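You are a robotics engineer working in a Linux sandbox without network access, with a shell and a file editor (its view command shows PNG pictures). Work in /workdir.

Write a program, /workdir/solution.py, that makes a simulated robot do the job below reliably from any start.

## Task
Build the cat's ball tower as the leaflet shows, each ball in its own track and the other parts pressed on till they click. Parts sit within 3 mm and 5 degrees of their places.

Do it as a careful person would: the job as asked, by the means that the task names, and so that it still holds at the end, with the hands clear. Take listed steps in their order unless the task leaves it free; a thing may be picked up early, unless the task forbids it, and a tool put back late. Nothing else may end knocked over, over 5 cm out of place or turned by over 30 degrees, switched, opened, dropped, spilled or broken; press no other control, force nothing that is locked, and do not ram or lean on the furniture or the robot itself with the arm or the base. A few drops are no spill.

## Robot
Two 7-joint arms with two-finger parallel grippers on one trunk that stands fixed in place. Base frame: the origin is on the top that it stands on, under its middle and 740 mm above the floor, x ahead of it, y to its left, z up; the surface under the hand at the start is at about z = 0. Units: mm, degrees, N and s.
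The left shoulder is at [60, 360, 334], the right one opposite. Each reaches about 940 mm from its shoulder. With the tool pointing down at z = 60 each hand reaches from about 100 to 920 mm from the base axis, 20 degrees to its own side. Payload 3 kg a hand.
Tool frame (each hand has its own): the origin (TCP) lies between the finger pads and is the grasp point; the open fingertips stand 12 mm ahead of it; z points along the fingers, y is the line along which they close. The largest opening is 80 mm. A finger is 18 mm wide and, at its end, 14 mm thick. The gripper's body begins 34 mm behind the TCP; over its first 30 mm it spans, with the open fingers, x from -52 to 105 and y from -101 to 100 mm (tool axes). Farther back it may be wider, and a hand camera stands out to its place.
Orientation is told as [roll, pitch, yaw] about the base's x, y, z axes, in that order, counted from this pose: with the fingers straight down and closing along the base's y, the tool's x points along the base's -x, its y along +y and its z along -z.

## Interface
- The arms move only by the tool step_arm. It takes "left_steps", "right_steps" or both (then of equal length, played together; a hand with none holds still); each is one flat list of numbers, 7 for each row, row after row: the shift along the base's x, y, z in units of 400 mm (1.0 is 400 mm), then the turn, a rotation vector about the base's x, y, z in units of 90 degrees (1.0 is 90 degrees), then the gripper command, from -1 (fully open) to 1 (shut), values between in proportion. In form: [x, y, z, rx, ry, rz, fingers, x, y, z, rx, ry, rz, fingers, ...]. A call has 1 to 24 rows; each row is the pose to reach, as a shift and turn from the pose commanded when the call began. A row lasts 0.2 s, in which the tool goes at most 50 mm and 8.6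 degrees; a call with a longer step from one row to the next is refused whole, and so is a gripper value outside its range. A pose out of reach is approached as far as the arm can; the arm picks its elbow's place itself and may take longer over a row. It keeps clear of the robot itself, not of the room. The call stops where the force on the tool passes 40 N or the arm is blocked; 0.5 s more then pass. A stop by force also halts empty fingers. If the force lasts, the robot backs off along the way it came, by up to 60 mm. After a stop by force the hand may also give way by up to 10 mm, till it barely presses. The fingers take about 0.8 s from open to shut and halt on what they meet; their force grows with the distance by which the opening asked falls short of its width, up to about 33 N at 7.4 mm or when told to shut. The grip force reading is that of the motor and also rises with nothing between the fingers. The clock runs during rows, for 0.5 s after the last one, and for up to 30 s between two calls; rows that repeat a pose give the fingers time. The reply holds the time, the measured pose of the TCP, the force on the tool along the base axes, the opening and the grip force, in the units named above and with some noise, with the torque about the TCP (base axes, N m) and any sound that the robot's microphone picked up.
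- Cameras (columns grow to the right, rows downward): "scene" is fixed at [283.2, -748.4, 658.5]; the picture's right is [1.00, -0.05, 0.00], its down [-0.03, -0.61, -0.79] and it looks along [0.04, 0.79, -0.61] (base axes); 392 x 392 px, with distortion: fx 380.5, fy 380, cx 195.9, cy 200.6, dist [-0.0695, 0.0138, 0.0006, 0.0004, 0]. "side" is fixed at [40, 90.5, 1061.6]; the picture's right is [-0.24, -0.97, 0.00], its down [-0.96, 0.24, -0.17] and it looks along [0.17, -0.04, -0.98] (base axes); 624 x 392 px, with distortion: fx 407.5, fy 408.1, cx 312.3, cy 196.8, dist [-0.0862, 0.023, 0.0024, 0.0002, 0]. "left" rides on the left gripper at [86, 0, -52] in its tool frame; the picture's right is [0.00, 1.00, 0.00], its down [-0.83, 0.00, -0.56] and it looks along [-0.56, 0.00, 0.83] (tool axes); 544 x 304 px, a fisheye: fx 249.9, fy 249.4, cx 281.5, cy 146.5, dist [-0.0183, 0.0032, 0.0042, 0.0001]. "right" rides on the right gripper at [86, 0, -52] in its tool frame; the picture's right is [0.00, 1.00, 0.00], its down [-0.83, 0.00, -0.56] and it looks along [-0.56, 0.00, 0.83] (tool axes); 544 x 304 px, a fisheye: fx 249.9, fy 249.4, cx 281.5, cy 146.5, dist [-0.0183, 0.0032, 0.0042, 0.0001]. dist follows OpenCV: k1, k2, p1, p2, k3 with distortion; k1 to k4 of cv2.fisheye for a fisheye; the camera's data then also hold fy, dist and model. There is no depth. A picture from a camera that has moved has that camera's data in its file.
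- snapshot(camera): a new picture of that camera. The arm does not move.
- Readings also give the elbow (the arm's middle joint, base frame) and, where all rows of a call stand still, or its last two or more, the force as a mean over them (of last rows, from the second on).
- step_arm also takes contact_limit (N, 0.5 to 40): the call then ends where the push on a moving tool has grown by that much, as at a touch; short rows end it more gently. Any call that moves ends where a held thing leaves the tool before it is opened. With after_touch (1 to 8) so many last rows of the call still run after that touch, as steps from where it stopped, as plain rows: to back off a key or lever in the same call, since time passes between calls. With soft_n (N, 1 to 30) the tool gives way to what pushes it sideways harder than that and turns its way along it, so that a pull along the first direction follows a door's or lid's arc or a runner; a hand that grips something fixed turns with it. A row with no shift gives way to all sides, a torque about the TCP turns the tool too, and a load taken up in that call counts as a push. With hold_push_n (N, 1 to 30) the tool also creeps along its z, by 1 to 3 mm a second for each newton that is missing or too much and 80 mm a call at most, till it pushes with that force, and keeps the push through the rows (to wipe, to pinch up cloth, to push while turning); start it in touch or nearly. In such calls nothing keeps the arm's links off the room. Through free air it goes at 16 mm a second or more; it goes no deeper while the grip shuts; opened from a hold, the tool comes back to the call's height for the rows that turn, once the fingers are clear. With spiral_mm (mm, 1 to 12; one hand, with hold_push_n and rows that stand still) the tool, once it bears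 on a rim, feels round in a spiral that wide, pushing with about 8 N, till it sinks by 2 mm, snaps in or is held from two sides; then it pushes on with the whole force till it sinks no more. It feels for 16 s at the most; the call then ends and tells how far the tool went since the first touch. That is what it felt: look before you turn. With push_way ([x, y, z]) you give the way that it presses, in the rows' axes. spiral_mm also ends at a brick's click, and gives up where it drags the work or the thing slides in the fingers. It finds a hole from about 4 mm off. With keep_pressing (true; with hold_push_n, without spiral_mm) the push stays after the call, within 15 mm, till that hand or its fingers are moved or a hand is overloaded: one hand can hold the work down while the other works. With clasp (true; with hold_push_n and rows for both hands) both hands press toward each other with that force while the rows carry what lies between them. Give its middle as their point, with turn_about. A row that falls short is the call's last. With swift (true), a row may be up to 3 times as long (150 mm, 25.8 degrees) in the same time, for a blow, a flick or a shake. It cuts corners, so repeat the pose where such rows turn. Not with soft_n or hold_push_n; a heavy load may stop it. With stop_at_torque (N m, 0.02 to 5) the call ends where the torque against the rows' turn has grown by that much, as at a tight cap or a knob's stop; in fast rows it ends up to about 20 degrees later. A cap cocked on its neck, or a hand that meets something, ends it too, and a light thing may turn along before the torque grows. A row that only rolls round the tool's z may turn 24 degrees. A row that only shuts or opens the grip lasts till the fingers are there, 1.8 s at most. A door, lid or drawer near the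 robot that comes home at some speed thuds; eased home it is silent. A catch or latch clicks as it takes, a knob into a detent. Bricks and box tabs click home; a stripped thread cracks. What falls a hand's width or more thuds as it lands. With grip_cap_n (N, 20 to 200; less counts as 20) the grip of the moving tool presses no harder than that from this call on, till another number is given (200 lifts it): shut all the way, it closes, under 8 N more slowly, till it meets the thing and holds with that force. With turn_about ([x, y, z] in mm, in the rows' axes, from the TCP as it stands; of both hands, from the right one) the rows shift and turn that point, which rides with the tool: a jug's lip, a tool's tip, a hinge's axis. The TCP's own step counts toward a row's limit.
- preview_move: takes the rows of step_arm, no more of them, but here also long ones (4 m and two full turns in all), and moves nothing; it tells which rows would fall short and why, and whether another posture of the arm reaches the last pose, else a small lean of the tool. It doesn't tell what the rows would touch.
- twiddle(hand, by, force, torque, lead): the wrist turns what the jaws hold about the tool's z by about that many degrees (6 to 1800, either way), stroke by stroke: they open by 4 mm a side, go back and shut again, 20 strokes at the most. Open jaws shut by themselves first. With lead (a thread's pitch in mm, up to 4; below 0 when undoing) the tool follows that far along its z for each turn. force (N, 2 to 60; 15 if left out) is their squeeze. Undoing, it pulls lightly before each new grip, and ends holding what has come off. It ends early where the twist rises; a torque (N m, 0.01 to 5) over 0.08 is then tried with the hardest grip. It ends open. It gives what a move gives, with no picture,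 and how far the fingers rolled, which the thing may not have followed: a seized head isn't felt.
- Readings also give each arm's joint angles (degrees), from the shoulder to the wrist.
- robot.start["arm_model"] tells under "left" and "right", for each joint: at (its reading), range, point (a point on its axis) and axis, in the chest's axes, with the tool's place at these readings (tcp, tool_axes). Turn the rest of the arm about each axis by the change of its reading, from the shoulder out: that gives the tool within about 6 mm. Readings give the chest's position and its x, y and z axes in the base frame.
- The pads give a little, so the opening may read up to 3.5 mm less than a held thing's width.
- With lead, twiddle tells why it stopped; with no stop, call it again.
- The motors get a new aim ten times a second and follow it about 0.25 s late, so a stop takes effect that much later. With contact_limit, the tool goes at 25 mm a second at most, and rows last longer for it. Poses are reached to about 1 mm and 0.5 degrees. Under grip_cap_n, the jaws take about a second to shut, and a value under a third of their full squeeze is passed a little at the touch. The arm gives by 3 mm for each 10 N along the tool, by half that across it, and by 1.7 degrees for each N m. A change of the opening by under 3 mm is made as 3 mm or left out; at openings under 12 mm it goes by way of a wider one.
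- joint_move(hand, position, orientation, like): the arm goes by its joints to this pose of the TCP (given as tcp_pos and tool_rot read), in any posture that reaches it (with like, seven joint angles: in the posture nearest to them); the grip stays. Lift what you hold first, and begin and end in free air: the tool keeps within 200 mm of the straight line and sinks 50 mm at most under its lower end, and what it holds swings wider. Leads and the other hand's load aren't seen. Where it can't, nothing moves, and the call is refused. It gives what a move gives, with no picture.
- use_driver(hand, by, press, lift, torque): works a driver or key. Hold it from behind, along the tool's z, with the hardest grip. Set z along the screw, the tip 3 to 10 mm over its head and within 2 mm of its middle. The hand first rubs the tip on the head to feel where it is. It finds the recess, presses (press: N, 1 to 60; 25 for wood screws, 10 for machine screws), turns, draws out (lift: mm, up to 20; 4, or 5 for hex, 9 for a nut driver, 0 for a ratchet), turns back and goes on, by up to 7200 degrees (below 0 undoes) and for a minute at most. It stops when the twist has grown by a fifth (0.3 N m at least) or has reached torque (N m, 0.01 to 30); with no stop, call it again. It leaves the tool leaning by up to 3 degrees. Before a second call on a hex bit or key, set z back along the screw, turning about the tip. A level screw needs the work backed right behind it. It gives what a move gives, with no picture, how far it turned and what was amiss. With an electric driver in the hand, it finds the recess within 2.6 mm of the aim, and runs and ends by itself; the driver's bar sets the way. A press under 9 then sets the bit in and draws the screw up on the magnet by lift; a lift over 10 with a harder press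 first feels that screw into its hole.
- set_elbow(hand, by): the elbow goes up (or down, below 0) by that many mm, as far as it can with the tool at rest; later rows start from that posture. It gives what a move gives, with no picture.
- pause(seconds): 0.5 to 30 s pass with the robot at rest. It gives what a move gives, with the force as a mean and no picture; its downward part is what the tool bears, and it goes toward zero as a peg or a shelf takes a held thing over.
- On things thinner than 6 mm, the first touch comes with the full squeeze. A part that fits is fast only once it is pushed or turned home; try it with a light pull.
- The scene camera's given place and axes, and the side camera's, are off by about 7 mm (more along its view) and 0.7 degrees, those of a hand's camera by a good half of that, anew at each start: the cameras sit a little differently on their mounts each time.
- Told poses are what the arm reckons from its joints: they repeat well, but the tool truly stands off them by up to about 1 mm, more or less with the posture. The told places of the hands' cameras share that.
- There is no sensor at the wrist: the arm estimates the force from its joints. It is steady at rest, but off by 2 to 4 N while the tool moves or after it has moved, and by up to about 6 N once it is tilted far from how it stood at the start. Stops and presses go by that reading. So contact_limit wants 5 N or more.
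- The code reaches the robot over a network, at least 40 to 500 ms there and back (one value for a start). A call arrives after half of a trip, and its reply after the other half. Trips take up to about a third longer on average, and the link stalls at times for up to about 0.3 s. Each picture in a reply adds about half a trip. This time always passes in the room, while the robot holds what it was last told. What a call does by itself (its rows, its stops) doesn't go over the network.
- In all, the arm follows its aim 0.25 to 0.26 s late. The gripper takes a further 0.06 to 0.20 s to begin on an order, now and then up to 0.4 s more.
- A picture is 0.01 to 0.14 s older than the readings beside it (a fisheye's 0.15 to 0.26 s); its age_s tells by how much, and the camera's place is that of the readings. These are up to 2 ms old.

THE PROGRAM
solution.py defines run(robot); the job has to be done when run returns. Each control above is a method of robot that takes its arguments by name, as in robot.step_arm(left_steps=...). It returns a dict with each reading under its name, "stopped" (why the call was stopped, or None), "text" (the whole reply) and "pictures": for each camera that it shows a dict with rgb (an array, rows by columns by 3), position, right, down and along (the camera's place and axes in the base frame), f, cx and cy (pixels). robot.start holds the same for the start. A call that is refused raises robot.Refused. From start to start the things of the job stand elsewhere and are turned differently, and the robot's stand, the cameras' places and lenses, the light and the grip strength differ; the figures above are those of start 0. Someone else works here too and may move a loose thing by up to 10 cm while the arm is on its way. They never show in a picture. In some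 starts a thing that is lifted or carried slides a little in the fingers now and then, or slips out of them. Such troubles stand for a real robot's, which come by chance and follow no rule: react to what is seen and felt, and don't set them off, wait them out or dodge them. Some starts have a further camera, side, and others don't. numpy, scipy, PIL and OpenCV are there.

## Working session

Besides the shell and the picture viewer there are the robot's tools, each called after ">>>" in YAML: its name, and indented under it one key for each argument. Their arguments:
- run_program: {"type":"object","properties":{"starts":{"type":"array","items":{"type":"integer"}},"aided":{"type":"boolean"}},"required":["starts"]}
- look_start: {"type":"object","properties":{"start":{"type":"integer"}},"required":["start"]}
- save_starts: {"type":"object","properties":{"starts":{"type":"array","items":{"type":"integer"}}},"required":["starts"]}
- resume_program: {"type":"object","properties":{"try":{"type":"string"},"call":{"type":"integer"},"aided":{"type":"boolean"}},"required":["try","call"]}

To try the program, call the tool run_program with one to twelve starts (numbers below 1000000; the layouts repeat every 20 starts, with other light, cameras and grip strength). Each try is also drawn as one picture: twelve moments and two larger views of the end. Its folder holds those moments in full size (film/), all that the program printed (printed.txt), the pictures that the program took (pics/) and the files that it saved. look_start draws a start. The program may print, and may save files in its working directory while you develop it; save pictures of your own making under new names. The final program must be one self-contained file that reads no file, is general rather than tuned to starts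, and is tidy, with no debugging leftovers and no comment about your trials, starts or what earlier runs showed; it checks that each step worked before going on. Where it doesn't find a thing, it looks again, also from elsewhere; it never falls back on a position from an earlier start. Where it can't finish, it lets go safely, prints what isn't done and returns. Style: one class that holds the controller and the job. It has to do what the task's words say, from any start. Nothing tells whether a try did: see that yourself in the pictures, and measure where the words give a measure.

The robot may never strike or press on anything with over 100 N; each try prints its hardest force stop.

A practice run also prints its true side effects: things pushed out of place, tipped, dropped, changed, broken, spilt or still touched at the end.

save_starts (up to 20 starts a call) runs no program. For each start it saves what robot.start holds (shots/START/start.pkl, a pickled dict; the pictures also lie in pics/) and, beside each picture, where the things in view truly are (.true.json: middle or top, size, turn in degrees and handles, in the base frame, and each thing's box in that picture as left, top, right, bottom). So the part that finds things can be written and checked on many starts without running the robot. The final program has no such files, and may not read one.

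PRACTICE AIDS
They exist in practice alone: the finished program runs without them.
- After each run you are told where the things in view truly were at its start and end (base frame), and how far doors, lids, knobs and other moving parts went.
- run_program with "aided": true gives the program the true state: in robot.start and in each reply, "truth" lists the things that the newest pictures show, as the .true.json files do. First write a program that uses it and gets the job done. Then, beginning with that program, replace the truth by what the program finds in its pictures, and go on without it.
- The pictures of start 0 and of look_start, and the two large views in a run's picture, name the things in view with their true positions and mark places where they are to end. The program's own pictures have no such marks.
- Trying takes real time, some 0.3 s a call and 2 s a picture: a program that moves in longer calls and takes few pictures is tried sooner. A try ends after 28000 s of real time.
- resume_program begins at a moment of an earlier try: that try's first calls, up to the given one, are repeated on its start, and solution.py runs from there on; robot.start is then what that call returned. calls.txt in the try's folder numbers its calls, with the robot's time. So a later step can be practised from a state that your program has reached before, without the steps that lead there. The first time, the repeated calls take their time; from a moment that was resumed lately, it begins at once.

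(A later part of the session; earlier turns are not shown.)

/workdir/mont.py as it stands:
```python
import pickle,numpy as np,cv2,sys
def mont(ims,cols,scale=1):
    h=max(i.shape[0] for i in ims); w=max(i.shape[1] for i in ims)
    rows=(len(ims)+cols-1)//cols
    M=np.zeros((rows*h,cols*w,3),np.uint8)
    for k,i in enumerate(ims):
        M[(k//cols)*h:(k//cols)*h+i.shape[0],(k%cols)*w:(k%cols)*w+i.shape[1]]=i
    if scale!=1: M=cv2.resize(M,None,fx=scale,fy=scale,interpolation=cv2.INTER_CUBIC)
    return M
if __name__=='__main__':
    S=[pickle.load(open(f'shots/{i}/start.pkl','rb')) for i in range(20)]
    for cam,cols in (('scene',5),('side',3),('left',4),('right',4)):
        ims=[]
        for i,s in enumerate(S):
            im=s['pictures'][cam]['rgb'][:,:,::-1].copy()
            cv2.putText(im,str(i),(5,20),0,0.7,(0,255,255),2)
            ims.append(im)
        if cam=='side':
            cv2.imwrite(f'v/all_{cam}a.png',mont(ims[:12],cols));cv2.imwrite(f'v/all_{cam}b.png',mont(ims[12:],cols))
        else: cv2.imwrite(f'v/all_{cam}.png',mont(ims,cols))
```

```bash
cd /workdir && cat src/b_motion.py src/c_vision.py
```

```text
    def __init__(self, robot):
        self.robot = robot
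        self.troubles = (RuntimeError, ValueError, cv2.error, robot.Refused)
        self.readings = dict(robot.start)
        self.attitude = {hand: np.array(self.reading(hand, "tool_rot")[[2, 1]]) for hand in SIDE}
        self.opening = {hand: 80.0 for hand in SIDE}
        self.hand_cloud = self.box_cloud(HAND_BOXES, 13)
        self.mount = {hand: np.zeros(6) for hand in SIDE}  # each camera's shift and turn off its told place
        self.grid = np.dstack(np.meshgrid(np.arange(90, 730, CELL), np.arange(-660, 660, CELL), indexing="ij"))
        self.rims = self.heaps = np.full(self.grid.shape[:2], 999.0)  # distances from trays' rims and from cloth
        self.leaflet = None
        self.at = {}  # each part's place
        self.first_places = None
        self.built = ["base"]
        self.measured_by = None  # the hand that last measured the tower
        self.load = None  # the held part and how it sits in the hand
        self.home = None  # where it was taken from
        self.worker = "left"  # the hand that brought the last part
        self.clicks = 0
        self.snags = []  # where fingertips have met something unmapped
        self.doubts = []

    # ------------------------------------------------------------------ robot

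    def call(self, control, **arguments):
        reply = getattr(self.robot, control)(**arguments)
        if control != "preview_move":
            self.readings.update(reply)
        sounds = " ".join(line for line in reply["text"].splitlines() if "heard" in line)
        self.clicks += "snap" in sounds or "click" in sounds
        return reply

    def reading(self, hand, name):
        return np.array(self.readings[f"{hand}_{name}"], float)

    def pose(self, hand):
        return np.r_[self.reading(hand, "tcp_pos"), self.attitude[hand]]

    def measured_axes(self, hand):
        return Rotation.from_euler("xyz", self.reading(hand, "tool_rot"), degrees=True).as_matrix() * [-1, 1, -1]

    def rows(self, hand, poses):
        """The argument of step_arm or preview_move that leads a hand through poses."""
        position, axes = self.reading(hand, "tcp_pos"), self.measured_axes(hand)
        rows = []
        for pose in poses:
            turn = Rotation.from_matrix(self.axes(pose) @ axes.T).as_rotvec(degrees=True)
            rows += np.r_[(pose[:3] - position) / 400, turn / 90, 1 - self.opening[hand] / 40].tolist()
        return {f"{hand}_steps": rows}

    def stay(self, hand, count=1, **options):
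        """Rows that move nothing but the fingers."""
        row = [0.0] * 6 + [1 - self.opening[hand] / 40]
        return self.call("step_arm", **{f"{hand}_steps": row * count}, **options)

    def jaws(self, hand, opening):
        self.opening[hand] = float(opening)
        self.stay(hand)

    def glide(self, hand, goal, step=44.0, touch=None):
        """An eased straight move with rows of at most step mm. Returns whether it ended at a touch."""
        if self.load is not None and self.load["hand"] == hand:
            step = min(step, 30.0)
        options = {"contact_limit": touch} if touch else {}
        part = 0
        while part < 1:
            start = self.pose(hand)
            span = goal - start
            need = max(np.linalg.norm(span[:3]) / step, np.hypot(*span[3:]) / 7.8, 1e-6)
            part = min(1.0, 20 / need)
            count = int(np.ceil(need * part - 1e-9)) + (2 if step > 10 and need > 1 else 0)
            index = np.arange(1, count + 1)
            pace = np.cumsum(np.minimum(np.minimum(index, index[::-1]), 3 if step > 10 else 1))
            poses = [start + span * part * done for done in np.r_[pace, pace[-1]] / pace[-1]]
            stopped = self.call("step_arm", **self.rows(hand, poses), **options)["stopped"]
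            reached = min([start] + poses, key=lambda pose: np.linalg.norm(self.axes(pose) - self.measured_axes(hand)))
            self.attitude[hand] = (reached if stopped else poses[-1])[3:]
            self.check_load(hand)
            if stopped and "left the tool" in stopped:
                part = 0
            elif stopped and touch:
                return True
            elif stopped:
                raise RuntimeError(f"the {hand} arm was stopped: {stopped}")
            elif np.linalg.norm(self.reading(hand, "tcp_pos") - poses[-1][:3]) > 8:
                self.attitude[hand] = reached[3:]
                raise RuntimeError(f"the {hand} arm fell short")
        return False

    def shift(self, hand, rise, step=4.0):
        """A slow move straight up."""
        self.glide(hand, self.pose(hand) + rise * UP, step)

    def check_load(self, hand):
        """Follows the held part, and notices when the fingers have lost it."""
        if self.load is None or self.load["hand"] != hand:
            return
        if self.reading(hand, "grip_width") < self.load["width"] - 7:
            self.lose_load()
        self.at[self.load["name"]] = self.carried(self.reading(hand, "tcp_pos"), self.measured_axes(hand))

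    def lose_load(self):
        name, self.load = self.load["name"], None
        self.at[name] = self.home
        raise RuntimeError(f"the {name} part slipped out of the fingers")

    def hold(self, hand, name, place):
        """Notes how a part sits in the hand."""
        axes = self.measured_axes(hand)
        self.load = {"hand": hand, "name": name, "width": float(self.reading(hand, "grip_width")),
                     "offset": (place[:3] - self.reading(hand, "tcp_pos")) @ axes,
                     "axis": self.tilt(place)[:, 2] @ axes}
        self.at[name] = place

    def carried(self, position, axes):
        """The held part's place for a position and axes of the tool."""
        axis = UP[:3] if self.load["name"] in BALLS else axes @ self.load["axis"]
        lean = np.degrees(np.arccos(np.clip(axis[2], -1, 1))) / max(np.hypot(axis[0], axis[1]), 1e-9)
        return np.r_[position + axes @ self.load["offset"], -axis[1] * lean, axis[0] * lean]

    def bringing(self, point, yaw, pitch):
        """The pose that puts the held part's origin at a point."""
        pose = np.r_[point[:3], yaw, pitch]
        pose[:3] -= self.axes(pose) @ self.load["offset"]
        return pose

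    # ------------------------------------------------------------------ planning

    @staticmethod
    def box_cloud(boxes, spacing):
        clouds = []
        for box in boxes:
            ticks = [np.linspace(low, high, int((high - low) / spacing) + 2) for low, high in box.reshape(3, 2)]
            points = np.stack(np.meshgrid(*ticks), -1).reshape(-1, 3)
            clouds.append(points[((points == box[::2]) | (points == box[1::2])).any(1)])
        return np.concatenate(clouds)

    def room(self, hand, points, ignore=()):
        """How far points are from everything but the table, the cloth and the ignored parts."""
        other = OTHER[hand]
        boxes = np.vstack([HAND_BOXES, self.finger_boxes(self.opening[other])])
        gaps = [self.leaflet_gap(points), self.stand_gap(points), self.map_gap(points, self.rims, 12) + 2,
                self.box_gap((points - self.reading(other, "tcp_pos")) @ self.measured_axes(other), boxes) - 30]
        for name, place in self.at.items():
            if name not in ignore and np.linalg.norm(points[:, :2] - place[:2], axis=1).min() < 170:
                gaps.append(self.part_gap(points, name, place))
        return np.min(gaps)

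    def clearance(self, hand, pose, opening=None, working_on=()):
        """The room round a hand and its load. Fingers and load may touch the parts that it is working on."""
        axes = self.axes(pose)
        held = (self.load["name"],) if self.load is not None and self.load["hand"] == hand else ()
        if opening is None:
            opening = self.load["width"] if held else self.opening[hand]
        body = pose[:3] + self.hand_cloud @ axes.T
        near = pose[:3] + self.box_cloud(self.finger_boxes(opening), 8) @ axes.T
        if held:
            place = self.carried(pose[:3], axes)
            cloud = np.concatenate([self.rings(piece[::1 + len(piece) // 6], 24) for piece in SHAPES[held[0]]])
            near = np.vstack([near, place[:3] + cloud @ self.tilt(place).T])
        return min(self.room(hand, body, held), self.room(hand, near, held + tuple(working_on)), body[:, 2].min() - 4)

    def cloth_gap(self, pose):
        return self.map_gap(pose[:3] + self.hand_cloud @ self.axes(pose).T, self.heaps, 130).min()

    @staticmethod
    def bearing(hand, point):
        """Direction and distance of a point from the hand's shoulder."""
        x, y = point[:2] - SHOULDER * [1, SIDE[hand]]
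        return np.degrees(np.arctan2(y, x)), np.hypot(x, y)

    def strain(self, hand, pose):
        """How awkward a pose is for the arm."""
        wrist = pose[:3] - 210 * self.axes(pose)[:, 2]
        twist = abs(pose[3] - self.bearing(hand, pose)[0] / 2)
        cramp = max(300 - self.bearing(hand, wrist)[1], 0)
        return 0.08 * twist + 0.3 * max(twist - 100, 0) + 0.12 * abs(pose[4]) + 0.3 * cramp

    def attitudes(self, hand, point, pitches, spacing=15):
        """Pairs of yaw and pitch for work at a point, the easiest first."""
        ahead = spacing * np.round(self.bearing(hand, point)[0] / spacing)
        pairs = [(ahead + turn, pitch) for turn in np.arange(-150, 151, spacing) for pitch in pitches]
        return sorted(pairs, key=lambda pair: self.strain(hand, np.r_[point[:2], 0, pair]))

    def route(self, hand, goal, *by_way_of):
        """Waypoints: straight up, across at the lowest clear height, straight down."""
        start = self.pose(hand)
        for height in np.arange(min(start[2], goal[2]), 470, 30):
            path = [np.r_[pose[:2], max(pose[2], height), pose[3:]] for pose in (start, *by_way_of, goal)]
            poses = self.along(path, 25, 12)
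            if all(self.clearance(hand, pose) > 18 and self.cloth_gap(pose) > 10 for pose in path[:1] + poses):
                break
        return path + [goal]

    @staticmethod
    def along(waypoints, length, angle):
        """Poses from the first waypoint on, spaced by no more than a length and an angle."""
        poses = []
        for before, pose in zip(waypoints, waypoints[1:]):
            span = pose - before
            count = 1 + int(np.linalg.norm(span[:3]) / length + np.linalg.norm(span[3:]) / angle)
            poses += list(np.linspace(before, pose, count + 1)[1:])
        return poses

    def detours(self, hand, goal):
        """Lists of poses to go by, the most direct first."""
        start = self.pose(hand)
        middle = (start + goal) / 2
        turning_late, turning_early = np.r_[goal[:3], start[3:]], np.r_[start[:3], goal[3:]]
        ahead = np.array([90, 0, 0, 0, 0])
        return [[], [middle + ahead], [turning_late], [turning_early], [start + ahead, turning_late + ahead]]

    def in_reach(self, hand, waypoints):
        poses = self.along([self.pose(hand)] + waypoints, 150, 50)
        return "short" not in self.call("preview_move", **self.rows(hand, poses[-24:]))["text"]

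    def follow(self, hand, waypoints):
        for pose in waypoints:
            if np.linalg.norm(pose - self.pose(hand)) > 1.5:
                self.glide(hand, pose)

    def approach(self, hand, goals, beyond=()):
        """Goes to the first goal that the arm reaches, along with the heights beyond it. Returns that goal."""
        goals = [goal for goal in goals[:36] if self.clearance(hand, goal) >= 8]
        for chosen, kinds in ((goals, slice(2)), (goals[:8], slice(2, None))):
            for goal in chosen:
                for detour in self.detours(hand, goal)[kinds]:
                    path = self.route(hand, goal, *detour)
                    if detour and min(self.clearance(hand, pose) for pose in self.along(path[:-1], 25, 12)) < 8:
                        continue
                    if self.in_reach(hand, path + [goal + rise * UP for rise in beyond]):
                        self.follow(hand, path)
                        return goal
        raise RuntimeError(f"the {hand} arm finds no way")

    def travel(self, hand, goal):
        if np.linalg.norm(goal - self.pose(hand)) > 5:
            self.approach(hand, [goal])

    def park(self, hand):
        pose = np.multiply(PARK, [1, SIDE[hand], 1, SIDE[hand], 1])
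        if self.load is not None and self.load["hand"] == hand:
            pose[4] = self.attitude[hand][1]
        self.travel(hand, pose)

    def make_room(self, hand):
        """Gets the other hand out of the way."""
        self.park(OTHER[hand])

    # ------------------------------------------------------------------ geometry

    @staticmethod
    def axes(pose):
        """Tool axes (as columns) of a pose."""
        turn = Rotation.from_euler("yz", [pose[4], pose[3]], degrees=True)
        return turn.as_matrix() * [-1, 1, -1]

    @staticmethod
    def tilt(place):
        """Axes (as columns) of a part at a place."""
        return Rotation.from_rotvec([place[3], place[4], 0], degrees=True).as_matrix()

    @staticmethod
    def finger_boxes(opening):
        inner = opening / 2
        boxes = [(-9, 9, inner, inner + 14, -9, 12), (-11, 11, inner + 4, inner + 28, -36, -9)]
        return np.array(boxes + [(a, b, -d, -c, e, f) for a, b, c, d, e, f in boxes], float)

    @staticmethod
    def box_gap(points, boxes):
        """Distance of each point from the nearest box."""
        points = points[..., None, :]
        outside = np.maximum(np.maximum(boxes[:, ::2] - points, points - boxes[:, 1::2]), 0)
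        return np.linalg.norm(outside, axis=-1).min(-1)

    @staticmethod
    def piece_gap(points, piece):
        """Distance of points, given in a part's own frame, from one of its pieces."""
        height = points[..., 2]
        across = np.hypot(points[..., 0], points[..., 1]) - np.interp(height, piece[:, 1], piece[:, 0])
        along = np.maximum(piece[0, 1] - height, height - piece[-1, 1])
        outside = np.hypot(np.maximum(across, 0), np.maximum(along, 0))
        return outside + np.minimum(np.maximum(across, along), 0)

    def part_gap(self, points, name, place):
        local = (points - place[:3]) @ self.tilt(place)
        return np.min([self.piece_gap(local, piece) for piece in SHAPES[name]], axis=0)

    @staticmethod
    def stand_gap(points):
        """Distance from the feet of the robot's arms and trunk."""
        x, y = points[..., 0], np.abs(points[..., 1])
        return np.minimum(np.hypot(x - 45, y - SHOULDER[1]) - 88, np.hypot(x, y) - 70)

    @staticmethod
    def rings(piece, count):
        angle = np.linspace(0, 2 * np.pi, count, endpoint=False)
        return np.concatenate([np.c_[r * np.cos(angle), r * np.sin(angle), np.full(count, z)]
                               for r, z in piece])

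    # ------------------------------------------------------------------ pictures

    def look(self, hand):
        """A picture from a hand's camera, with where the hands stood."""
        picture = self.call("snapshot", camera=hand)["pictures"][hand]
        hands = []
        for each in SIDE:
            boxes = self.finger_boxes(self.reading(each, "grip_width"))
            if each != hand:
                boxes = np.vstack([boxes, HAND_BOXES])
            hands.append((self.reading(each, "tcp_pos"), self.measured_axes(each), boxes))
        return self.make_view(hand, picture, hands)

    @staticmethod
    def make_view(hand, picture, hands):
        rgb = cv2.GaussianBlur(np.asarray(picture["rgb"], np.float32), (0, 0), 0.6)
        light = cv2.GaussianBlur(np.asarray(picture["rgb"], np.float32) ** 1.8, (0, 0), 0.6)
        total = rgb.sum(2) + 10
        chroma = ((rgb[..., 0] - rgb[..., 1]) / total - 0.03) + 1j * ((rgb[..., 2] - rgb[..., 1]) / total + 0.03)
        return {"hand": hand, "rgb": rgb, "light": light, "chroma": chroma, "fields": {}, "hands": hands,
                "position": np.array(picture["position"], float),
                "axes": np.array([picture["right"], picture["down"], picture["along"]], float),
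                "focal": np.array([picture["f"], picture["fy"]]), "dist": np.array(picture["dist"], float),
                "centre": np.array([picture["cx"], picture["cy"]])}

    def eye(self, view):
        """Where the camera truly stood."""
        return view["position"] + self.mount[view["hand"]][:3] @ view["axes"]

    def project(self, view, points, mount=None):
        """Pixel coordinates of points in the base frame."""
        mount = self.mount[view["hand"]] if mount is None else mount
        local = (points - view["position"]) @ view["axes"].T - mount[:3]
        local = local @ Rotation.from_rotvec(mount[3:], degrees=True).as_matrix()
        off_axis = np.maximum(np.hypot(local[..., 0], local[..., 1]), 1e-9)
        angle = np.arctan2(off_axis, local[..., 2])
        bent = angle * np.polyval(np.r_[view["dist"][::-1], 1], np.minimum(angle, 1.4) ** 2)
        return view["centre"] + view["focal"] * local[..., :2] * (bent / off_axis)[..., None]

    @staticmethod
    def in_frame(view, pixels, margin=2):
        height, width = view["rgb"].shape[:2]
        inside = (pixels >= margin) & (pixels <= np.array([width, height]) - 1 - margin)
        return inside.all(-1) & (np.linalg.norm((pixels - view["centre"]) / view["focal"], axis=-1) < 1.04)

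    @staticmethod
    def sample(image, pixels):
        where = [pixels[..., 1], pixels[..., 0]]
        if image.ndim == 2:
            return map_coordinates(image, where, order=1, mode="nearest")
        return np.stack([map_coordinates(image[..., k], where, order=1, mode="nearest") for k in range(3)], -1)

    @staticmethod
    def field(view, name):
        """An image that is higher by about 1 on the part than around it."""
        if name not in view["fields"]:
            rgb, saturation = view["rgb"], np.abs(view["chroma"])
            if name == "roof":
                field = 3.5 * np.log(rgb.min(2) + 25)
            elif name == "stalk":
                field = -2 * np.log(rgb.max(2) + 15) - 5 * np.clip(saturation - 0.04, 0, 0.3)
            else:
                hue, width, low, high = COLOURS[name]
                off_hue = np.abs(np.angle(view["chroma"] * np.exp(-1j * np.radians(hue)), deg=True))
                field = np.clip((saturation - low) / (high - low), 0, 1) * np.clip(3 - 2.5 * off_hue / width, 0, 1)
                if name == "pompom":
                    field *= cv2.erode(np.clip((0.42 - saturation) / 0.1, 0, 1), np.ones((5, 5), np.uint8))
            view["fields"][name] = field.astype(np.float32)
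        return view["fields"][name]

    def unhidden(self, view, points, scene):
        """Which points the camera sees past the hands and the parts in the scene."""
        eye = self.eye(view)
        reach = np.linalg.norm(points - eye, axis=1)
        steps = np.minimum(np.arange(4, reach.max(), 3.0), reach[:, None] - 25)
        rays = points[:, None] + (steps / reach[:, None])[..., None] * (eye - points)[:, None]
        seen = np.ones(len(points), bool)
        for position, axes, boxes in view["hands"]:
            seen &= self.box_gap((rays - position) @ axes, boxes).min(1) > 2
        for name, place in scene.items():
            seen &= self.part_gap(rays, name, place).min(1) > 1
        return seen

    def outline(self, view, name, place, scene):
        """Points on the part's silhouette, in its own frame, with their pixels and outward normals."""
        eye = (self.eye(view) - place[:3]) @ self.tilt(place)
        found = []
        for piece in SHAPES[name][:3]:
            cloud = self.rings(piece, 120 if len(piece) < 5 else 48)
            ahead = cloud.mean(0) - eye
            frame = np.linalg.svd(ahead[None])[2]
            local = (cloud - eye) @ frame.T
            flat = local[:, 1:] / np.abs(local[:, :1])
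            order = cv2.convexHull(flat.astype(np.float32), returnPoints=False).ravel()
            loop = cloud[np.r_[order, order[0]]]
            pixels = self.project(view, place[:3] + loop @ self.tilt(place).T)
            run = np.r_[0, np.cumsum(np.linalg.norm(np.diff(pixels, axis=0), axis=1))]
            at = np.linspace(0, run[-1], int(np.clip(run[-1] / 1.5, 16, 160)), endpoint=False)
            points = np.stack([np.interp(at, run, loop[:, k]) for k in range(3)], 1)
            pixels = self.project(view, place[:3] + points @ self.tilt(place).T)
            normals = (np.roll(pixels, -1, 0) - np.roll(pixels, 1, 0))[:, ::-1] * [1, -1]
            normals /= np.linalg.norm(normals, axis=1, keepdims=True) + 1e-9
            normals *= np.sign(np.sum(normals * (pixels - pixels.mean(0))))
            sight = (points - eye) / np.linalg.norm(points - eye, axis=1, keepdims=True)
            line = points[:, None] + np.arange(-130, 130, 2.0)[:, None] * sight[:, None]
            free = self.in_frame(view, pixels, 4)
            for other in SHAPES[name]:
                if other is not piece:
                    free &= self.piece_gap(line, other).min(1) > 0.8
            found.append(np.c_[points, pixels, normals][free])
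        found = np.concatenate(found)
        if len(found):
            rest = {other: at for other, at in scene.items() if other != name}
            found = found[self.unhidden(view, place[:3] + found[:, :3] @ self.tilt(place).T, rest)]
        return found[:, :3], found[:, 3:5], found[:, 5:]

    def edges(self, view, name, place, scene, reach):
        """The part's border in the picture, sought within reach pixels of its outline."""
        points, pixels, normals = self.outline(view, name, place, scene)
        steps = np.arange(-reach - 3, reach + 3.1, 0.5)
        track = pixels[:, None] + steps[:, None] * normals[:, None]
        level = self.sample(self.field(view, name), track)
        beyond = (level[:, 8:-4] + level[:, 10:-2]) / 2
        score = (level[:, 2:-10] + level[:, 4:-8]) / 2 - beyond
        if name in SPHERES:
            # A sheen can wash the colour out at the border, so any sharp step counts a little.
            tone = np.log(self.sample(view["rgb"], track) + 25)
            step = np.linalg.norm(tone[:, 3:-9] - tone[:, 9:-3], axis=2)
            score = 6 * step * np.clip(0.35 + score, 0, 1) * (1 - 0.8 * beyond)
        best = np.argmax(np.sqrt(np.maximum(score, 0)) * (1 - 0.4 * (steps[6:-6] / reach) ** 2), axis=1)
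        rows = np.arange(len(points))
        near = track[rows[:, None], best[:, None] + np.arange(1, 12)]
        colour = self.sample(view["light"], near)
        change = colour[:, 1] - colour[:, -2]
        good = score[rows, best] > 0.35
        if name in COLOURS:
            shade = colour[:, 1] + colour[:, -2]
            shade /= np.linalg.norm(shade, axis=1, keepdims=True) + 1e-9
            change -= 0.7 * shade * np.sum(change * shade, axis=1, keepdims=True)
            inward = pixels[:, None] - np.arange(2, 15 + reach, 2)[:, None] * normals[:, None]
            good &= self.sample(self.field(view, name), inward).max(1, initial=0) > 0.3
        else:
            good &= self.sample(np.abs(view["chroma"]), near[:, 1]) < 0.11
        slope = np.maximum(-np.diff(np.sum(colour * change[:, None], axis=2), axis=1), 0) ** 2
        shift = steps[best + 6] + slope @ np.arange(-2.25, 2.3, 0.5) / (slope.sum(1) + 1e-9)
        return points[good], (pixels + shift[:, None] * normals)[good], normals[good], len(points)

    def fit(self, views, guesses, slack, reaches=(8, 4, 2, 2), calibrate=False):
        """Fits parts to their borders in the views.

        slack holds each part's prior spread per coordinate. Returns the places and, for each part, the
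        least share of its visible outline that lies on its border in any view that shows it."""
        names = list(guesses)
        pairs = [(v, k) for v in range(len(views)) for k in range(len(names))]
        # Unknowns: the places, a small shift of each view, a swell of each outline, and the camera's mount.
        spread = np.concatenate([*(slack[name] for name in names), np.full(3 * len(views), 0.4),
                                 np.full(len(pairs), 0.35), [3.5, 3.5, 6, 0.35, 0.35, 0.35] if calibrate else []])
        cuts = np.cumsum([5 * len(names), 3 * len(views), len(pairs)])
        start = np.array([guesses[name] for name in names], float)

        def unpack(state):
            moves, shifts, swells, mount = np.split(state * spread, cuts)
            return start + moves.reshape(-1, 5), shifts.reshape(-1, 3), swells, mount if calibrate else None

        def misses(state, borders):
            places, shifts, swells, mount = unpack(state)
            for (v, k), swell, (points, pixels, normals, _) in zip(pairs, swells, borders):
                world = places[k, :3] + shifts[v] + points @ self.tilt(places[k]).T
                yield np.sum((self.project(views[v], world, mount) - pixels) * normals, axis=1) + swell - 0.2

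        def residuals(state, borders, scale):
            robust = [4 * scale * np.sign(miss) * np.sqrt(np.log1p((miss / scale) ** 2) * 30 / (len(miss) + 30))
                      for miss in misses(state, borders)]
            return np.concatenate(robust + [state])

        state = np.zeros(len(spread))
        for reach in reaches:
            places, _, _, mount = unpack(state)
            if calibrate and state.any():
                self.mount[views[0]["hand"]] = mount
            scene = {**self.at, **dict(zip(names, places))}
            borders = [self.edges(views[v], names[k], places[k], scene, reach) for v, k in pairs]
            state = least_squares(residuals, state, args=(borders, reach / 4), max_nfev=12).x
        places, _, _, mount = unpack(state)
        if calibrate:
            self.mount[views[0]["hand"]] = mount
        shares = {name: [] for name in names}
        for (_, k), miss, border in zip(pairs, misses(state, borders), borders):
            if border[3] >= 12:
                shares[names[k]].append(np.sum(np.abs(miss) < 1) / border[3])
        return dict(zip(names, places)), {name: min(share, default=0) for name, share in shares.items()}

    def plan_view(self, view, height):
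        """Pixels of the table's grid at a height, and which of its cells the picture shows."""
        if "clear" not in view:
            clear = np.ones(view["rgb"].shape[:2], np.uint8)
            for position, axes, boxes in view["hands"]:
                for box in boxes:
                    corners = np.stack(np.meshgrid(box[:2], box[2:4], box[4:]), -1).reshape(-1, 3) @ axes.T + position
                    if ((corners - view["position"]) @ view["axes"][2]).min() > 5:
                        cv2.fillConvexPoly(clear, cv2.convexHull(self.project(view, corners).astype(np.int32)), 0)
            view["clear"] = cv2.erode(clear, np.ones((7, 7), np.uint8)).astype(np.float32)
        pixels = self.project(view, np.dstack([self.grid, np.full(self.grid.shape[:2], height)]))
        return pixels, self.in_frame(view, pixels) & (self.sample(view["clear"], pixels) > 0.5)

    def spots(self, view, name, origin, count=5):
        """The likeliest places of a standing part: where it differs from what lies all round it."""
        responses = []
        for radius, height in SECTIONS[name]:
            pixels, shown = self.plan_view(view, origin + height)
            level = self.sample(self.field(view, name), pixels) * shown
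            span = np.arange(-int(radius / CELL) - 4, int(radius / CELL) + 5) * CELL
            offset = span[:, None] + 1j * span
            inner = (np.abs(offset) <= radius - 1) & (np.abs(offset) > radius - 12)
            outer = (np.abs(offset) > radius + 2) & (np.abs(offset) <= radius + 10)

            def mean_over(zone):
                kernel = zone.astype(np.float32) / zone.sum()
                weight = cv2.filter2D(shown.astype(np.float32), -1, kernel, borderType=cv2.BORDER_CONSTANT)
                total = cv2.filter2D(level, -1, kernel, borderType=cv2.BORDER_CONSTANT)
                return total / np.maximum(weight, 0.01), weight > 0.6

            sectors = []
            for way in np.exp(2j * np.pi * np.arange(8) / 8):
                sector = np.abs(np.angle(offset / way)) <= np.pi / 8
                inside, seen_inside = mean_over(inner & sector if radius > 20 else inner)
                outside, seen_outside = mean_over(outer & sector)
                sectors.append(np.where(seen_inside & seen_outside, np.tanh(inside - outside), 0.1))
            responses.append(np.average(np.sort(sectors, axis=0), axis=0, weights=[2, 3, 3, 2, 1, 1, 1, 1]))
        score = np.mean(responses, axis=0)
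        ground = np.dstack([self.grid, np.zeros(score.shape)])
        score[(self.leaflet_gap(ground) < 5) | (self.stand_gap(ground) < 0)] = 0
        peaks = (score >= cv2.dilate(score, np.ones((9, 9), np.uint8))) & (score > 0.15)
        return [np.r_[xy, origin, 0, 0] for xy in self.grid[peaks][np.argsort(-score[peaks])[:count]]]
```

```bash
cd /workdir && cat src/d_map.py src/z_dev.py; cat mk.sh; cat pc.py; cat exp28.py
```

```text
    # ------------------------------------------------------------------ surroundings

    def map_surroundings(self, views):
        """Maps the trays' rims, heaps of cloth and the leaflet. Tells whether the leaflet's front edge was seen."""
        rims, heaps, inspected = np.zeros((3,) + self.grid.shape[:2], bool)
        fronts = []
        for view in views:
            pixels, shown = self.plan_view(view, 4)
            covered = np.zeros(view["rgb"].shape[:2], np.uint8)
            for name, place in self.at.items():
                cloud = np.concatenate([self.rings(piece + [5, 0], 24) for piece in SHAPES[name]])
                cloud = place[:3] + np.vstack([cloud, cloud * [1, 1, 0]]) @ self.tilt(place).T
                cv2.fillConvexPoly(covered, cv2.convexHull(self.project(view, cloud).astype(np.int32)), 1)
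            shown &= (self.sample(covered, pixels) == 0) & (self.stand_gap(self.grid) > 0)
            shown &= self.grid[..., 1] * SIDE[view["hand"]] > -120
            trusted = cv2.erode(shown.astype(np.uint8), np.ones((5, 5), np.uint8)) > 0
            warmth = self.sample(np.real(view["chroma"] * np.exp(1j * np.radians(40))), pixels)
            warmth = cv2.GaussianBlur(warmth, (0, 0), 1.0)
            wood = np.percentile(warmth[shown], 65)
            forward, sideways = np.gradient(warmth)
            steep = np.hypot(forward, sideways)
            border = trusted & (steep > 0.11 * wood + 0.002) & (steep >= 0.8 * cv2.dilate(steep, np.ones((3, 3))))
            border &= cv2.erode(warmth, np.ones((5, 5))) < 0.5 * wood
            rims |= border
            inspected |= trusted
            brightness = self.sample(view["rgb"].min(2), pixels)
            pale_beyond = np.roll(brightness, -4, 0) > 1.15 * np.roll(brightness, 4, 0)
            fronts.append(self.grid[border & (-forward > 0.9 * steep) & pale_beyond & (self.grid[..., 0] > 380)])
            cold = (shown & (warmth < -0.06)).astype(np.uint8)
            heaps |= cv2.morphologyEx(cold, cv2.MORPH_OPEN, np.ones((15, 15), np.uint8)) > 0
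        self.rims, self.heaps = (CELL * distance_transform_edt(~cells) if cells.any() else np.full(cells.shape, 999.0)
                                 for cells in (self.bridged(rims, inspected), heaps))
        return self.find_leaflet(np.concatenate(fronts))

    @staticmethod
    def bridged(rims, inspected):
        """Carries straight rims on through the cells that were hidden."""
        lines = cv2.HoughLinesP(rims.astype(np.uint8), 1, np.pi / 180, 22, minLineLength=25, maxLineGap=30)
        near, result = cv2.dilate(rims.astype(np.uint8), np.ones((3, 3))) > 0, rims.copy()
        for start, end in np.reshape([] if lines is None else lines, (-1, 2, 2)):
            beyond = 15 * (end - start) / np.linalg.norm(end - start)
            ends = np.rint([start - beyond, end + beyond]).astype(int).tolist()
            line = cv2.line(np.zeros(rims.shape, np.uint8), *ends, 1) > 0
            if np.sum(line & near) > max(20, 0.55 * np.sum(line & inspected)):
                result |= line & ~inspected
        return result

    def find_leaflet(self, fronts):
        """Takes the longest straight run of these points for the leaflet's front edge."""
        best = []
        for angle in np.radians(np.arange(-20, 20.1, 1.0)):
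            depth = fronts @ [np.cos(angle), np.sin(angle)]
            for edge in np.arange(380, 720, 2.0):
                on_line = np.abs(depth - edge) < 3.5
                if on_line.sum() > len(best):
                    best, line = fronts[on_line], (angle, edge)
        if len(best) < 40:
            return False
        ahead = np.array([np.cos(line[0]), np.sin(line[0])])
        along = np.array([-ahead[1], ahead[0]])
        ends = np.percentile(best @ along, [2, 98])
        seen = np.ptp(ends) / 2
        self.leaflet = (ahead, along, line[1], ends.mean(), max(seen, LEAFLET_WIDTH - seen) + 10)
        return True

    def leaflet_gap(self, points):
        """Distance from the leaflet, which leans back from its front edge."""
        if self.leaflet is None:
            return np.full(points.shape[:-1], np.inf)
        ahead, along, edge, middle, half = self.leaflet
        face = (edge - points[..., :2] @ ahead) * np.cos(LEAFLET_LEAN) + points[..., 2] * np.sin(LEAFLET_LEAN)
        return np.max([face, np.abs(points[..., :2] @ along - middle) - half, points[..., 2] - LEAFLET_HEIGHT], axis=0)

    def map_gap(self, points, distances, height):
        """Distance from the mapped things of a height."""
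        cells = np.clip(np.rint((points[:, :2] - self.grid[0, 0]) / CELL).astype(int), 0, np.array(distances.shape) - 1)
        return np.hypot(np.maximum(distances[cells[:, 0], cells[:, 1]] - 3, 0), np.maximum(points[:, 2] - height, 0))

    # ------------------------------------------------------------------ finding parts

    def filled(self, view, name, place):
        """Whether the inside of the part's outline has the part's look."""
        _, pixels, normals = self.outline(view, name, place, self.at)
        inner = pixels - 3 * normals if name not in SPHERES else (pixels + self.project(view, place[:3])) / 2
        if name in COLOURS:
            return np.mean(self.sample(self.field(view, name), inner)) > 0.4
        return np.mean(self.sample(np.abs(view["chroma"]), inner) < 0.11) > 0.6

    def confirm(self, views, name, guess, slack=(10, 10, 3, 0.05, 0.05), reaches=(8, 4, 2, 2), needed=None):
        """The part's place near a guess, or None if the pictures don't show it there."""
        places, shares = self.fit(views, {name: guess}, {name: slack}, reaches)
        needed = needed or (0.6 if name in WIDE else 0.78)
        if shares[name] >= needed and self.filled(views[-1], name, places[name]):
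            return places[name]
        return None

    def spot(self, view, name, height):
        """The part's place anywhere in the view, near the given height, or None."""
        known = [np.r_[self.at[name][:2], height, 0, 0]] if name in self.at else []
        balls = [self.at[ball][:3] for ball in BALLS if ball in self.at]
        for guess in known + self.spots(view, name, height):
            if name == "pompom" and any(np.linalg.norm(guess[:3] - ball) < 22 for ball in balls):
                continue
            place = self.confirm([view], name, guess, (10, 10, 1 if name == "stalk" else 3, 0.05, 0.05))
            if place is not None and abs(place[2] - height) < (9 if self.mount[view["hand"]].any() else 25):
                return place
        return None

    def spot_all(self, views, names):
        """Notes the places of loose parts, each as the hand on its side sees it."""
        for name in names:
            found = [(view["hand"], self.spot(view, name, LOOSE[name])) for view in views]
            found = [(place[1] * SIDE[hand], place) for hand, place in found if place is not None]
            if found:
                self.at[name] = max(found, key=lambda each: each[0])[1]

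    def outlook(self, hand, pose):
        """Takes a picture from one of the high poses, given for the left hand."""
        self.travel(hand, np.multiply(pose, [1, SIDE[hand], 1, SIDE[hand], 1]))
        return self.look(hand)

    def search(self, name, height):
        """Looks for a part from one high pose after the other."""
        first = "left" if self.at.pop(name, np.zeros(2))[1] > 0 else "right"
        for pose in OUTLOOKS:
            for hand in (first, OTHER[first]):
                if self.load is None or self.load["hand"] != hand:
                    self.make_room(hand)
                    place = self.spot(self.outlook(hand, pose), name, height)
                    if place is not None:
                        self.at[name] = place
                        return place
        raise RuntimeError(f"the {name} part is nowhere to be seen")

    def survey(self):
        """Finds the parts and the surroundings, and calibrates both hand cameras on the base."""
        for hand in SIDE:
            self.glide(hand, np.maximum(self.pose(hand), [-np.inf, -np.inf, 400, -np.inf, -np.inf]))
        views = {hand: self.outlook(hand, OUTLOOKS[0]) for hand in SIDE}
        self.map_surroundings(views.values())
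        self.spot_all(views.values(), ("base",) + STEPS)
        if not self.map_surroundings(views.values()):
            views.update({hand + " again": self.outlook(hand, OUTLOOKS[1]) for hand in SIDE})
        for hand in ("right", "left"):
            self.attempt(f"calibrating the {hand} camera", self.calibrate, hand, views[hand])
        self.spot_all(views.values(), STEPS)
        self.first_places = np.array([place[:2] for place in self.at.values()])
        self.map_surroundings(views.values())

    def calibrate(self, hand, overview):
        """Works out how the camera sits on its mount, from views of the base from opposite sides."""
        self.mount[hand] = np.zeros(6)
        base = self.at["base"] if "base" in self.at else self.search("base", 0)
        self.make_room(hand)
        views = []
        for yaw in (60, -80) if hand == "left" else (-60, 80):
            self.approach(hand, [np.r_[base[:2], 150, yaw + turn, pitch] for pitch in (4, 15) for turn in (0, -20, 20)])
            views.append(self.look(hand))
            seen = self.spot(views[-1], "base", 0)
            if seen is None:
                self.search("base", 0)
                raise RuntimeError("the base isn't where it was")
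            if np.linalg.norm(seen[:2] - base[:2]) > 25:
                self.at["base"] = seen
                raise RuntimeError("the base has moved")
        for chosen in ([overview] + views, views):
            self.mount[hand] = np.zeros(6)
            places, shares = self.fit(chosen, {"base": base * [1, 1, 0, 0, 0]}, {"base": (30, 30, 0.2, 0.05, 0.05)},
                                      (16, 8, 4, 2, 2), calibrate=True)
            if shares["base"] > 0.7:
                self.at["base"], self.measured_by = places["base"], hand
                return
        raise RuntimeError("the views of the base don't agree")

    def top(self):
        """The tower's highest wide part."""
        return [name for name in self.built if name in WIDE][-1]

    def tower_is(self, place, hand):
        """Notes where a hand has seen the tower's axis."""
        shift = np.r_[place[:2] - self.at["base"][:2], 0, 0, 0]
        for name in self.built:
            self.at[name] = self.at[name] + shift if name in BALLS else np.r_[place[:2], SEAT[name], 0, 0]
        self.measured_by = hand

    def find_tower(self, view):
        """Updates the tower's place from a view; tells whether the view showed it."""
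        top = self.top()
        place = self.confirm([view], top, self.at[top], (10, 10, 0.5, 0.05, 0.05))
        if place is None:
            tower = {name: self.at.pop(name) for name in self.built}
            place = self.spot(view, top, SEAT[top])
            self.at.update(tower)
        if place is not None:
            self.tower_is(place, view["hand"])
        return place is not None

    def view_tower(self, hand):
        """Measures the tower from close above with a free hand. Returns the view."""
        self.make_room(hand)
        for _ in range(4):
            before = self.at["base"][:2]
            height = SEAT[self.top()] + (150 if "stalk" not in self.built else 190)
            self.approach(hand, [np.r_[before, height, pair] for pair in self.attitudes(hand, before, (5, 20))])
            view = self.look(hand)
            if not self.find_tower(view):
                if not any(self.find_tower(self.outlook(hand, pose)) for pose in OUTLOOKS):
                    break
            elif np.linalg.norm(self.at["base"][:2] - before) < 15:
                return view
        raise RuntimeError("the tower isn't to be seen")


# ======================= development hooks
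import time
np.set_printoptions(precision=2,suppress=True,linewidth=170)
NM={'base':'cat tower base','orange':'middle ball track','green':'upper ball track','roof':'tower roof','stalk':'spring stalk','pompom':'felt pompom'}
HALF=dict(base=34,orange=28,green=28,roof=18,stalk=51.5,pompom=1)
class Dev(TowerBuilder):
    n=0
    def call(s,c,**a):
        o=super().call(c,**a); s.n+=1
        if c=='snapshot' and 'truth' in o: s.truth=o['truth']
        ex=[l for l in o['text'].split('\n') if 'as much as was asked' not in l and not l.startswith(('left_','right_','chest','t:','left joints','right joints','taken','every row','truth','stops so far','head pan'))]
        if ex: print(f'   [{s.n}] t={s.readings["t"]}',c,[e[:150] for e in ex])
        return o
    def note(s,*w): print(f'  [{s.n}]',*w)
    def tr(s,name,place):
        L=[t for t in getattr(s,'truth',[]) if t['name']==NM.get(name,'track ball')]
        if not L: return ''
        t=min(L,key=lambda t:np.linalg.norm(np.array(t['centre'])-place[:3]))
        return f"err {place[:3]-(np.array(t['centre'])-[0,0,HALF.get(name,0)])} tilt {t['tilt']}"
    def fit(s,views,g,sl,*a,**k):
        pl,sh=super().fit(views,g,sl,*a,**k)
        for n in pl: sh[n]>0.5 and s.n>10 and print(f'    [{s.n}] fit {n} {views[-1]["hand"][0]}{len(views)} {pl[n]} {sh[n]:.2f}',s.tr(n,pl[n]))
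        return pl,sh
    def hold(s,h,n,p):
        super().hold(h,n,p); print(f'  [{s.n}] hold',n,'off',s.load['offset'],'axis',s.load['axis'],'w',s.load['width'],'pose',s.pose(h))
    def press(s,h):
        print(f'  [{s.n}] touch',s.load and s.at[s.load['name']],s.pose(h),s.reading(h,'force')); super().press(h); r=s.clicks
        print(f'  [{s.n}] pressed',r,s.pose(h),s.reading(h,'force'),s.reading(h,'grip_width')); return r
    def add(s,n):
        print(f'== [{s.n}] t={s.readings["t"]} add',n); super().add(n)
    def rescue_pompom(s,n):
        if n in s.built: return
        t=time.process_time(); r=s.pompom_room(s.at['pompom'],n) if 'pompom' in s.at else 99; s.note('walled',n,r<=6,round(r,1)); super().rescue_pompom(n)
    def survey(s):
        super().survey(); print('mount',s.mount,'leaflet',s.leaflet)
def run(robot):
    Dev(robot).build(); print(' '*2500)
import pickle,zlib,base64
_add=Dev.add
def add_saving(s,n):
    if not getattr(s,'saved',None): s.saved=set()
    if n not in s.saved and not getattr(s,'resumed',0):
        s.saved.add(n); st={k:v for k,v in s.__dict__.items() if k not in('robot','troubles','readings','grid','hand_cloud','truth')}
        for k in('rims','heaps'): st[k]=np.minimum(st[k],250).round().astype(np.uint8)
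        open(f'state_{n}.bin','wb').write(zlib.compress(pickle.dumps(st)))
    _add(s,n)
Dev.add=add_saving
def restore(robot,blob,cls=None):
    d=(cls or Dev).__new__(cls or Dev)
    start=dict(robot.start)
    if 'left_tool_rot' not in start: start=robot.pause(seconds=0.5)
    class R: pass
    r=R(); r.start=start; r.Refused=robot.Refused; TowerBuilder.__init__(d,r); d.robot=robot
    d.__dict__.update(pickle.loads(zlib.decompress(base64.b64decode(blob))))
    d.rims=d.rims.astype(float); d.heaps=d.heaps.astype(float); d.resumed=1
    d.survey=lambda: None
    return d
#!/bin/bash
cd /workdir; cat src/a_head.py src/b_motion.py src/c_vision.py src/d_map.py src/e_job.py > core.py
if [ "$1" = final ]; then cp core.py solution.py; else cat core.py src/z_dev.py $1 > solution.py; fi
python3 -m py_compile solution.py && wc -l core.py
# pictures by snapshot call number: pc.py RUNDIR out "calls" cols scale [crop]
from mont import *
import glob,sys
run,out=sys.argv[1:3]; calls=eval(sys.argv[3]); cols=int(sys.argv[4]); sc=float(sys.argv[5])
def pics(run):
    snaps=[int(l.split()[0]) for l in open(f'runs/{run}/calls.txt') if 'snapshot' in l]
    fs=[f for f in sorted(glob.glob(f'runs/{run}/pics/*.png'),key=lambda f:int(f.split('/')[-1].split('_')[0])) if '/000_' not in f]
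    assert len(snaps)==len(fs),(len(snaps),len(fs))
    return dict(zip(snaps,fs))
ims=[]
for c in calls:
    r,c=c if isinstance(c,tuple) else (run,c)
    P=pics(r); c=min(P,key=lambda k:abs(k-c)); f=P[c]; im=cv2.imread(f)
    if 'left' in f or 'right' in f: im=cv2.rotate(im,cv2.ROTATE_180)
    if len(sys.argv)>6:
        a,b,cc,d=eval(sys.argv[6]); im=im[b:d,a:cc].copy()
    cv2.putText(im,f'{r[-3:]} {c} '+f.split('_')[-1][0],(5,15),0,0.45,(0,255,255),1); ims.append(im)
cv2.imwrite(f'v/{out}.png',mont(ims,cols,sc))
def run(robot):
    d=restore(robot,BLOB); d.fetch('pompom'); h=d.load['hand']; o=OTHER[h]; d.park(h); s=SIDE[h]
    for H,O in (((430,30,420,90,100),(430,-45,368,-90,100)),((430,30,420,90,60),None),((430,30,420,90,130),None),((430,30,420,50,100),None),((430,30,420,130,100),None)):
        try:
            d.travel(h,np.multiply(H,[1,s,1,s,1]))
            if O: d.travel(o,np.multiply(O,[1,s,1,s,1]))
            v=d.look(o); print('LOOK',d.n,d.pose(h),d.pose(o),d.project(v,d.at['pompom'][:3]),[(t['centre'],t['tilt']) for t in d.truth if 'pompom' in t['name']], d.at['pompom'])
        except RuntimeError as e: print(e)
    print([t for t in d.truth if 'pompom' in t['name']])
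    print(' '*2500)
```

```bash
cd /workdir && python3 pc.py 037_start36 pres "[318,321,324,329]" 2 1.6; grep -n "LOOK" runs/037_start36/printed.txt | cut -c1-260; cat mkres.py; cat exp24.py
```

```text
5:LOOK 274 [430.4  30.4 420.2  90.  100. ] [429.8 -45.2 368.2 -90.  100. ] [277.36  78.24] [([431.0, 25.0, 422.0], 110)] [ 430.38   23.5   421.78 -100.09    0.11]
6:LOOK 277 [429.8  29.8 419.5  90.   60. ] [429.7 -45.4 368.1 -90.  100. ] [276.4   87.58] [([431.0, 25.0, 418.0], 88)] [429.83  23.79 416.4  -60.2   -0.46]
7:LOOK 280 [430.4  29.5 420.9  90.  130. ] [429.7 -45.5 368.1 -90.  100. ] [277.38  71.31] [([431.0, 26.0, 425.0], 122)] [ 430.38   24.48  425.44 -129.6     0.18]
8:LOOK 285 [429.6  30.  420.5  50.  100. ] [429.7 -45.4 368.1 -90.  100. ] [268.23  77.46] [([427.0, 25.0, 422.0], 110)] [425.36  24.93 421.95 -76.75  63.94]
# mkres.py RUNDIR name [extra.py]: dev build that goes on from the start of that step
import sys,pickle,zlib,base64,subprocess,glob
run,name=sys.argv[1:3]
raw=open(glob.glob(f'runs/{run}/**/state_{name}.bin',recursive=True)[0],'rb').read()
print('call',pickle.loads(zlib.decompress(raw))['n'])
extra=open(sys.argv[3]).read() if len(sys.argv)>3 else ''
open('/tmp/res.py','w').write(f'''
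BLOB={base64.b64encode(raw)!r}
def run(robot):
    global STEPS
    d=restore(robot,BLOB); add=d.add; d.add=lambda n: None if n in d.built else add(n)
    d.build(); print(' '*2500)
'''+extra)
subprocess.run(['./mk.sh','/tmp/res.py'])
ERR={'orange':(2.6,0.8),'green':(-1,-2.6),'roof':(-2,2),'stalk':(1.8,-1.8),'pompom':(-2.0,0.8)}
Dev.error=lambda s,n: np.r_[ERR[n],0,0,0]Traceback (most recent call last):
  File "/workdir/pc.py", line 13, in <module>
    P=pics(r); c=min(P,key=lambda k:abs(k-c)); f=P[c]; im=cv2.imread(f)
  File "/workdir/pc.py", line 8, in pics
    assert len(snaps)==len(fs),(len(snaps),len(fs))
           ^^^^^^^^^^^^^^^^^^^
AssertionError: (51, 7)
```

View /workdir/v/pres.png

```text
The path /workdir/v/pres.png does not exist. Please provide a valid path.
```

```bash
cd /workdir && ls runs/037_start36/pics/; python3 -c "
from mont import *
ims=[cv2.rotate(cv2.imread(f'runs/037_start36/pics/{c}_right.png'),cv2.ROTATE_180) for c in (318,321,324,329)]
cv2.imwrite('v/pres.png',mont(ims,2,1.6))"
```

```text
295_right.json
295_right.png
302_left.json
302_left.png
304_left.json
304_left.png
318_right.json
318_right.png
321_right.json
321_right.png
324_right.json
324_right.png
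329_right.json
329_right.png
```

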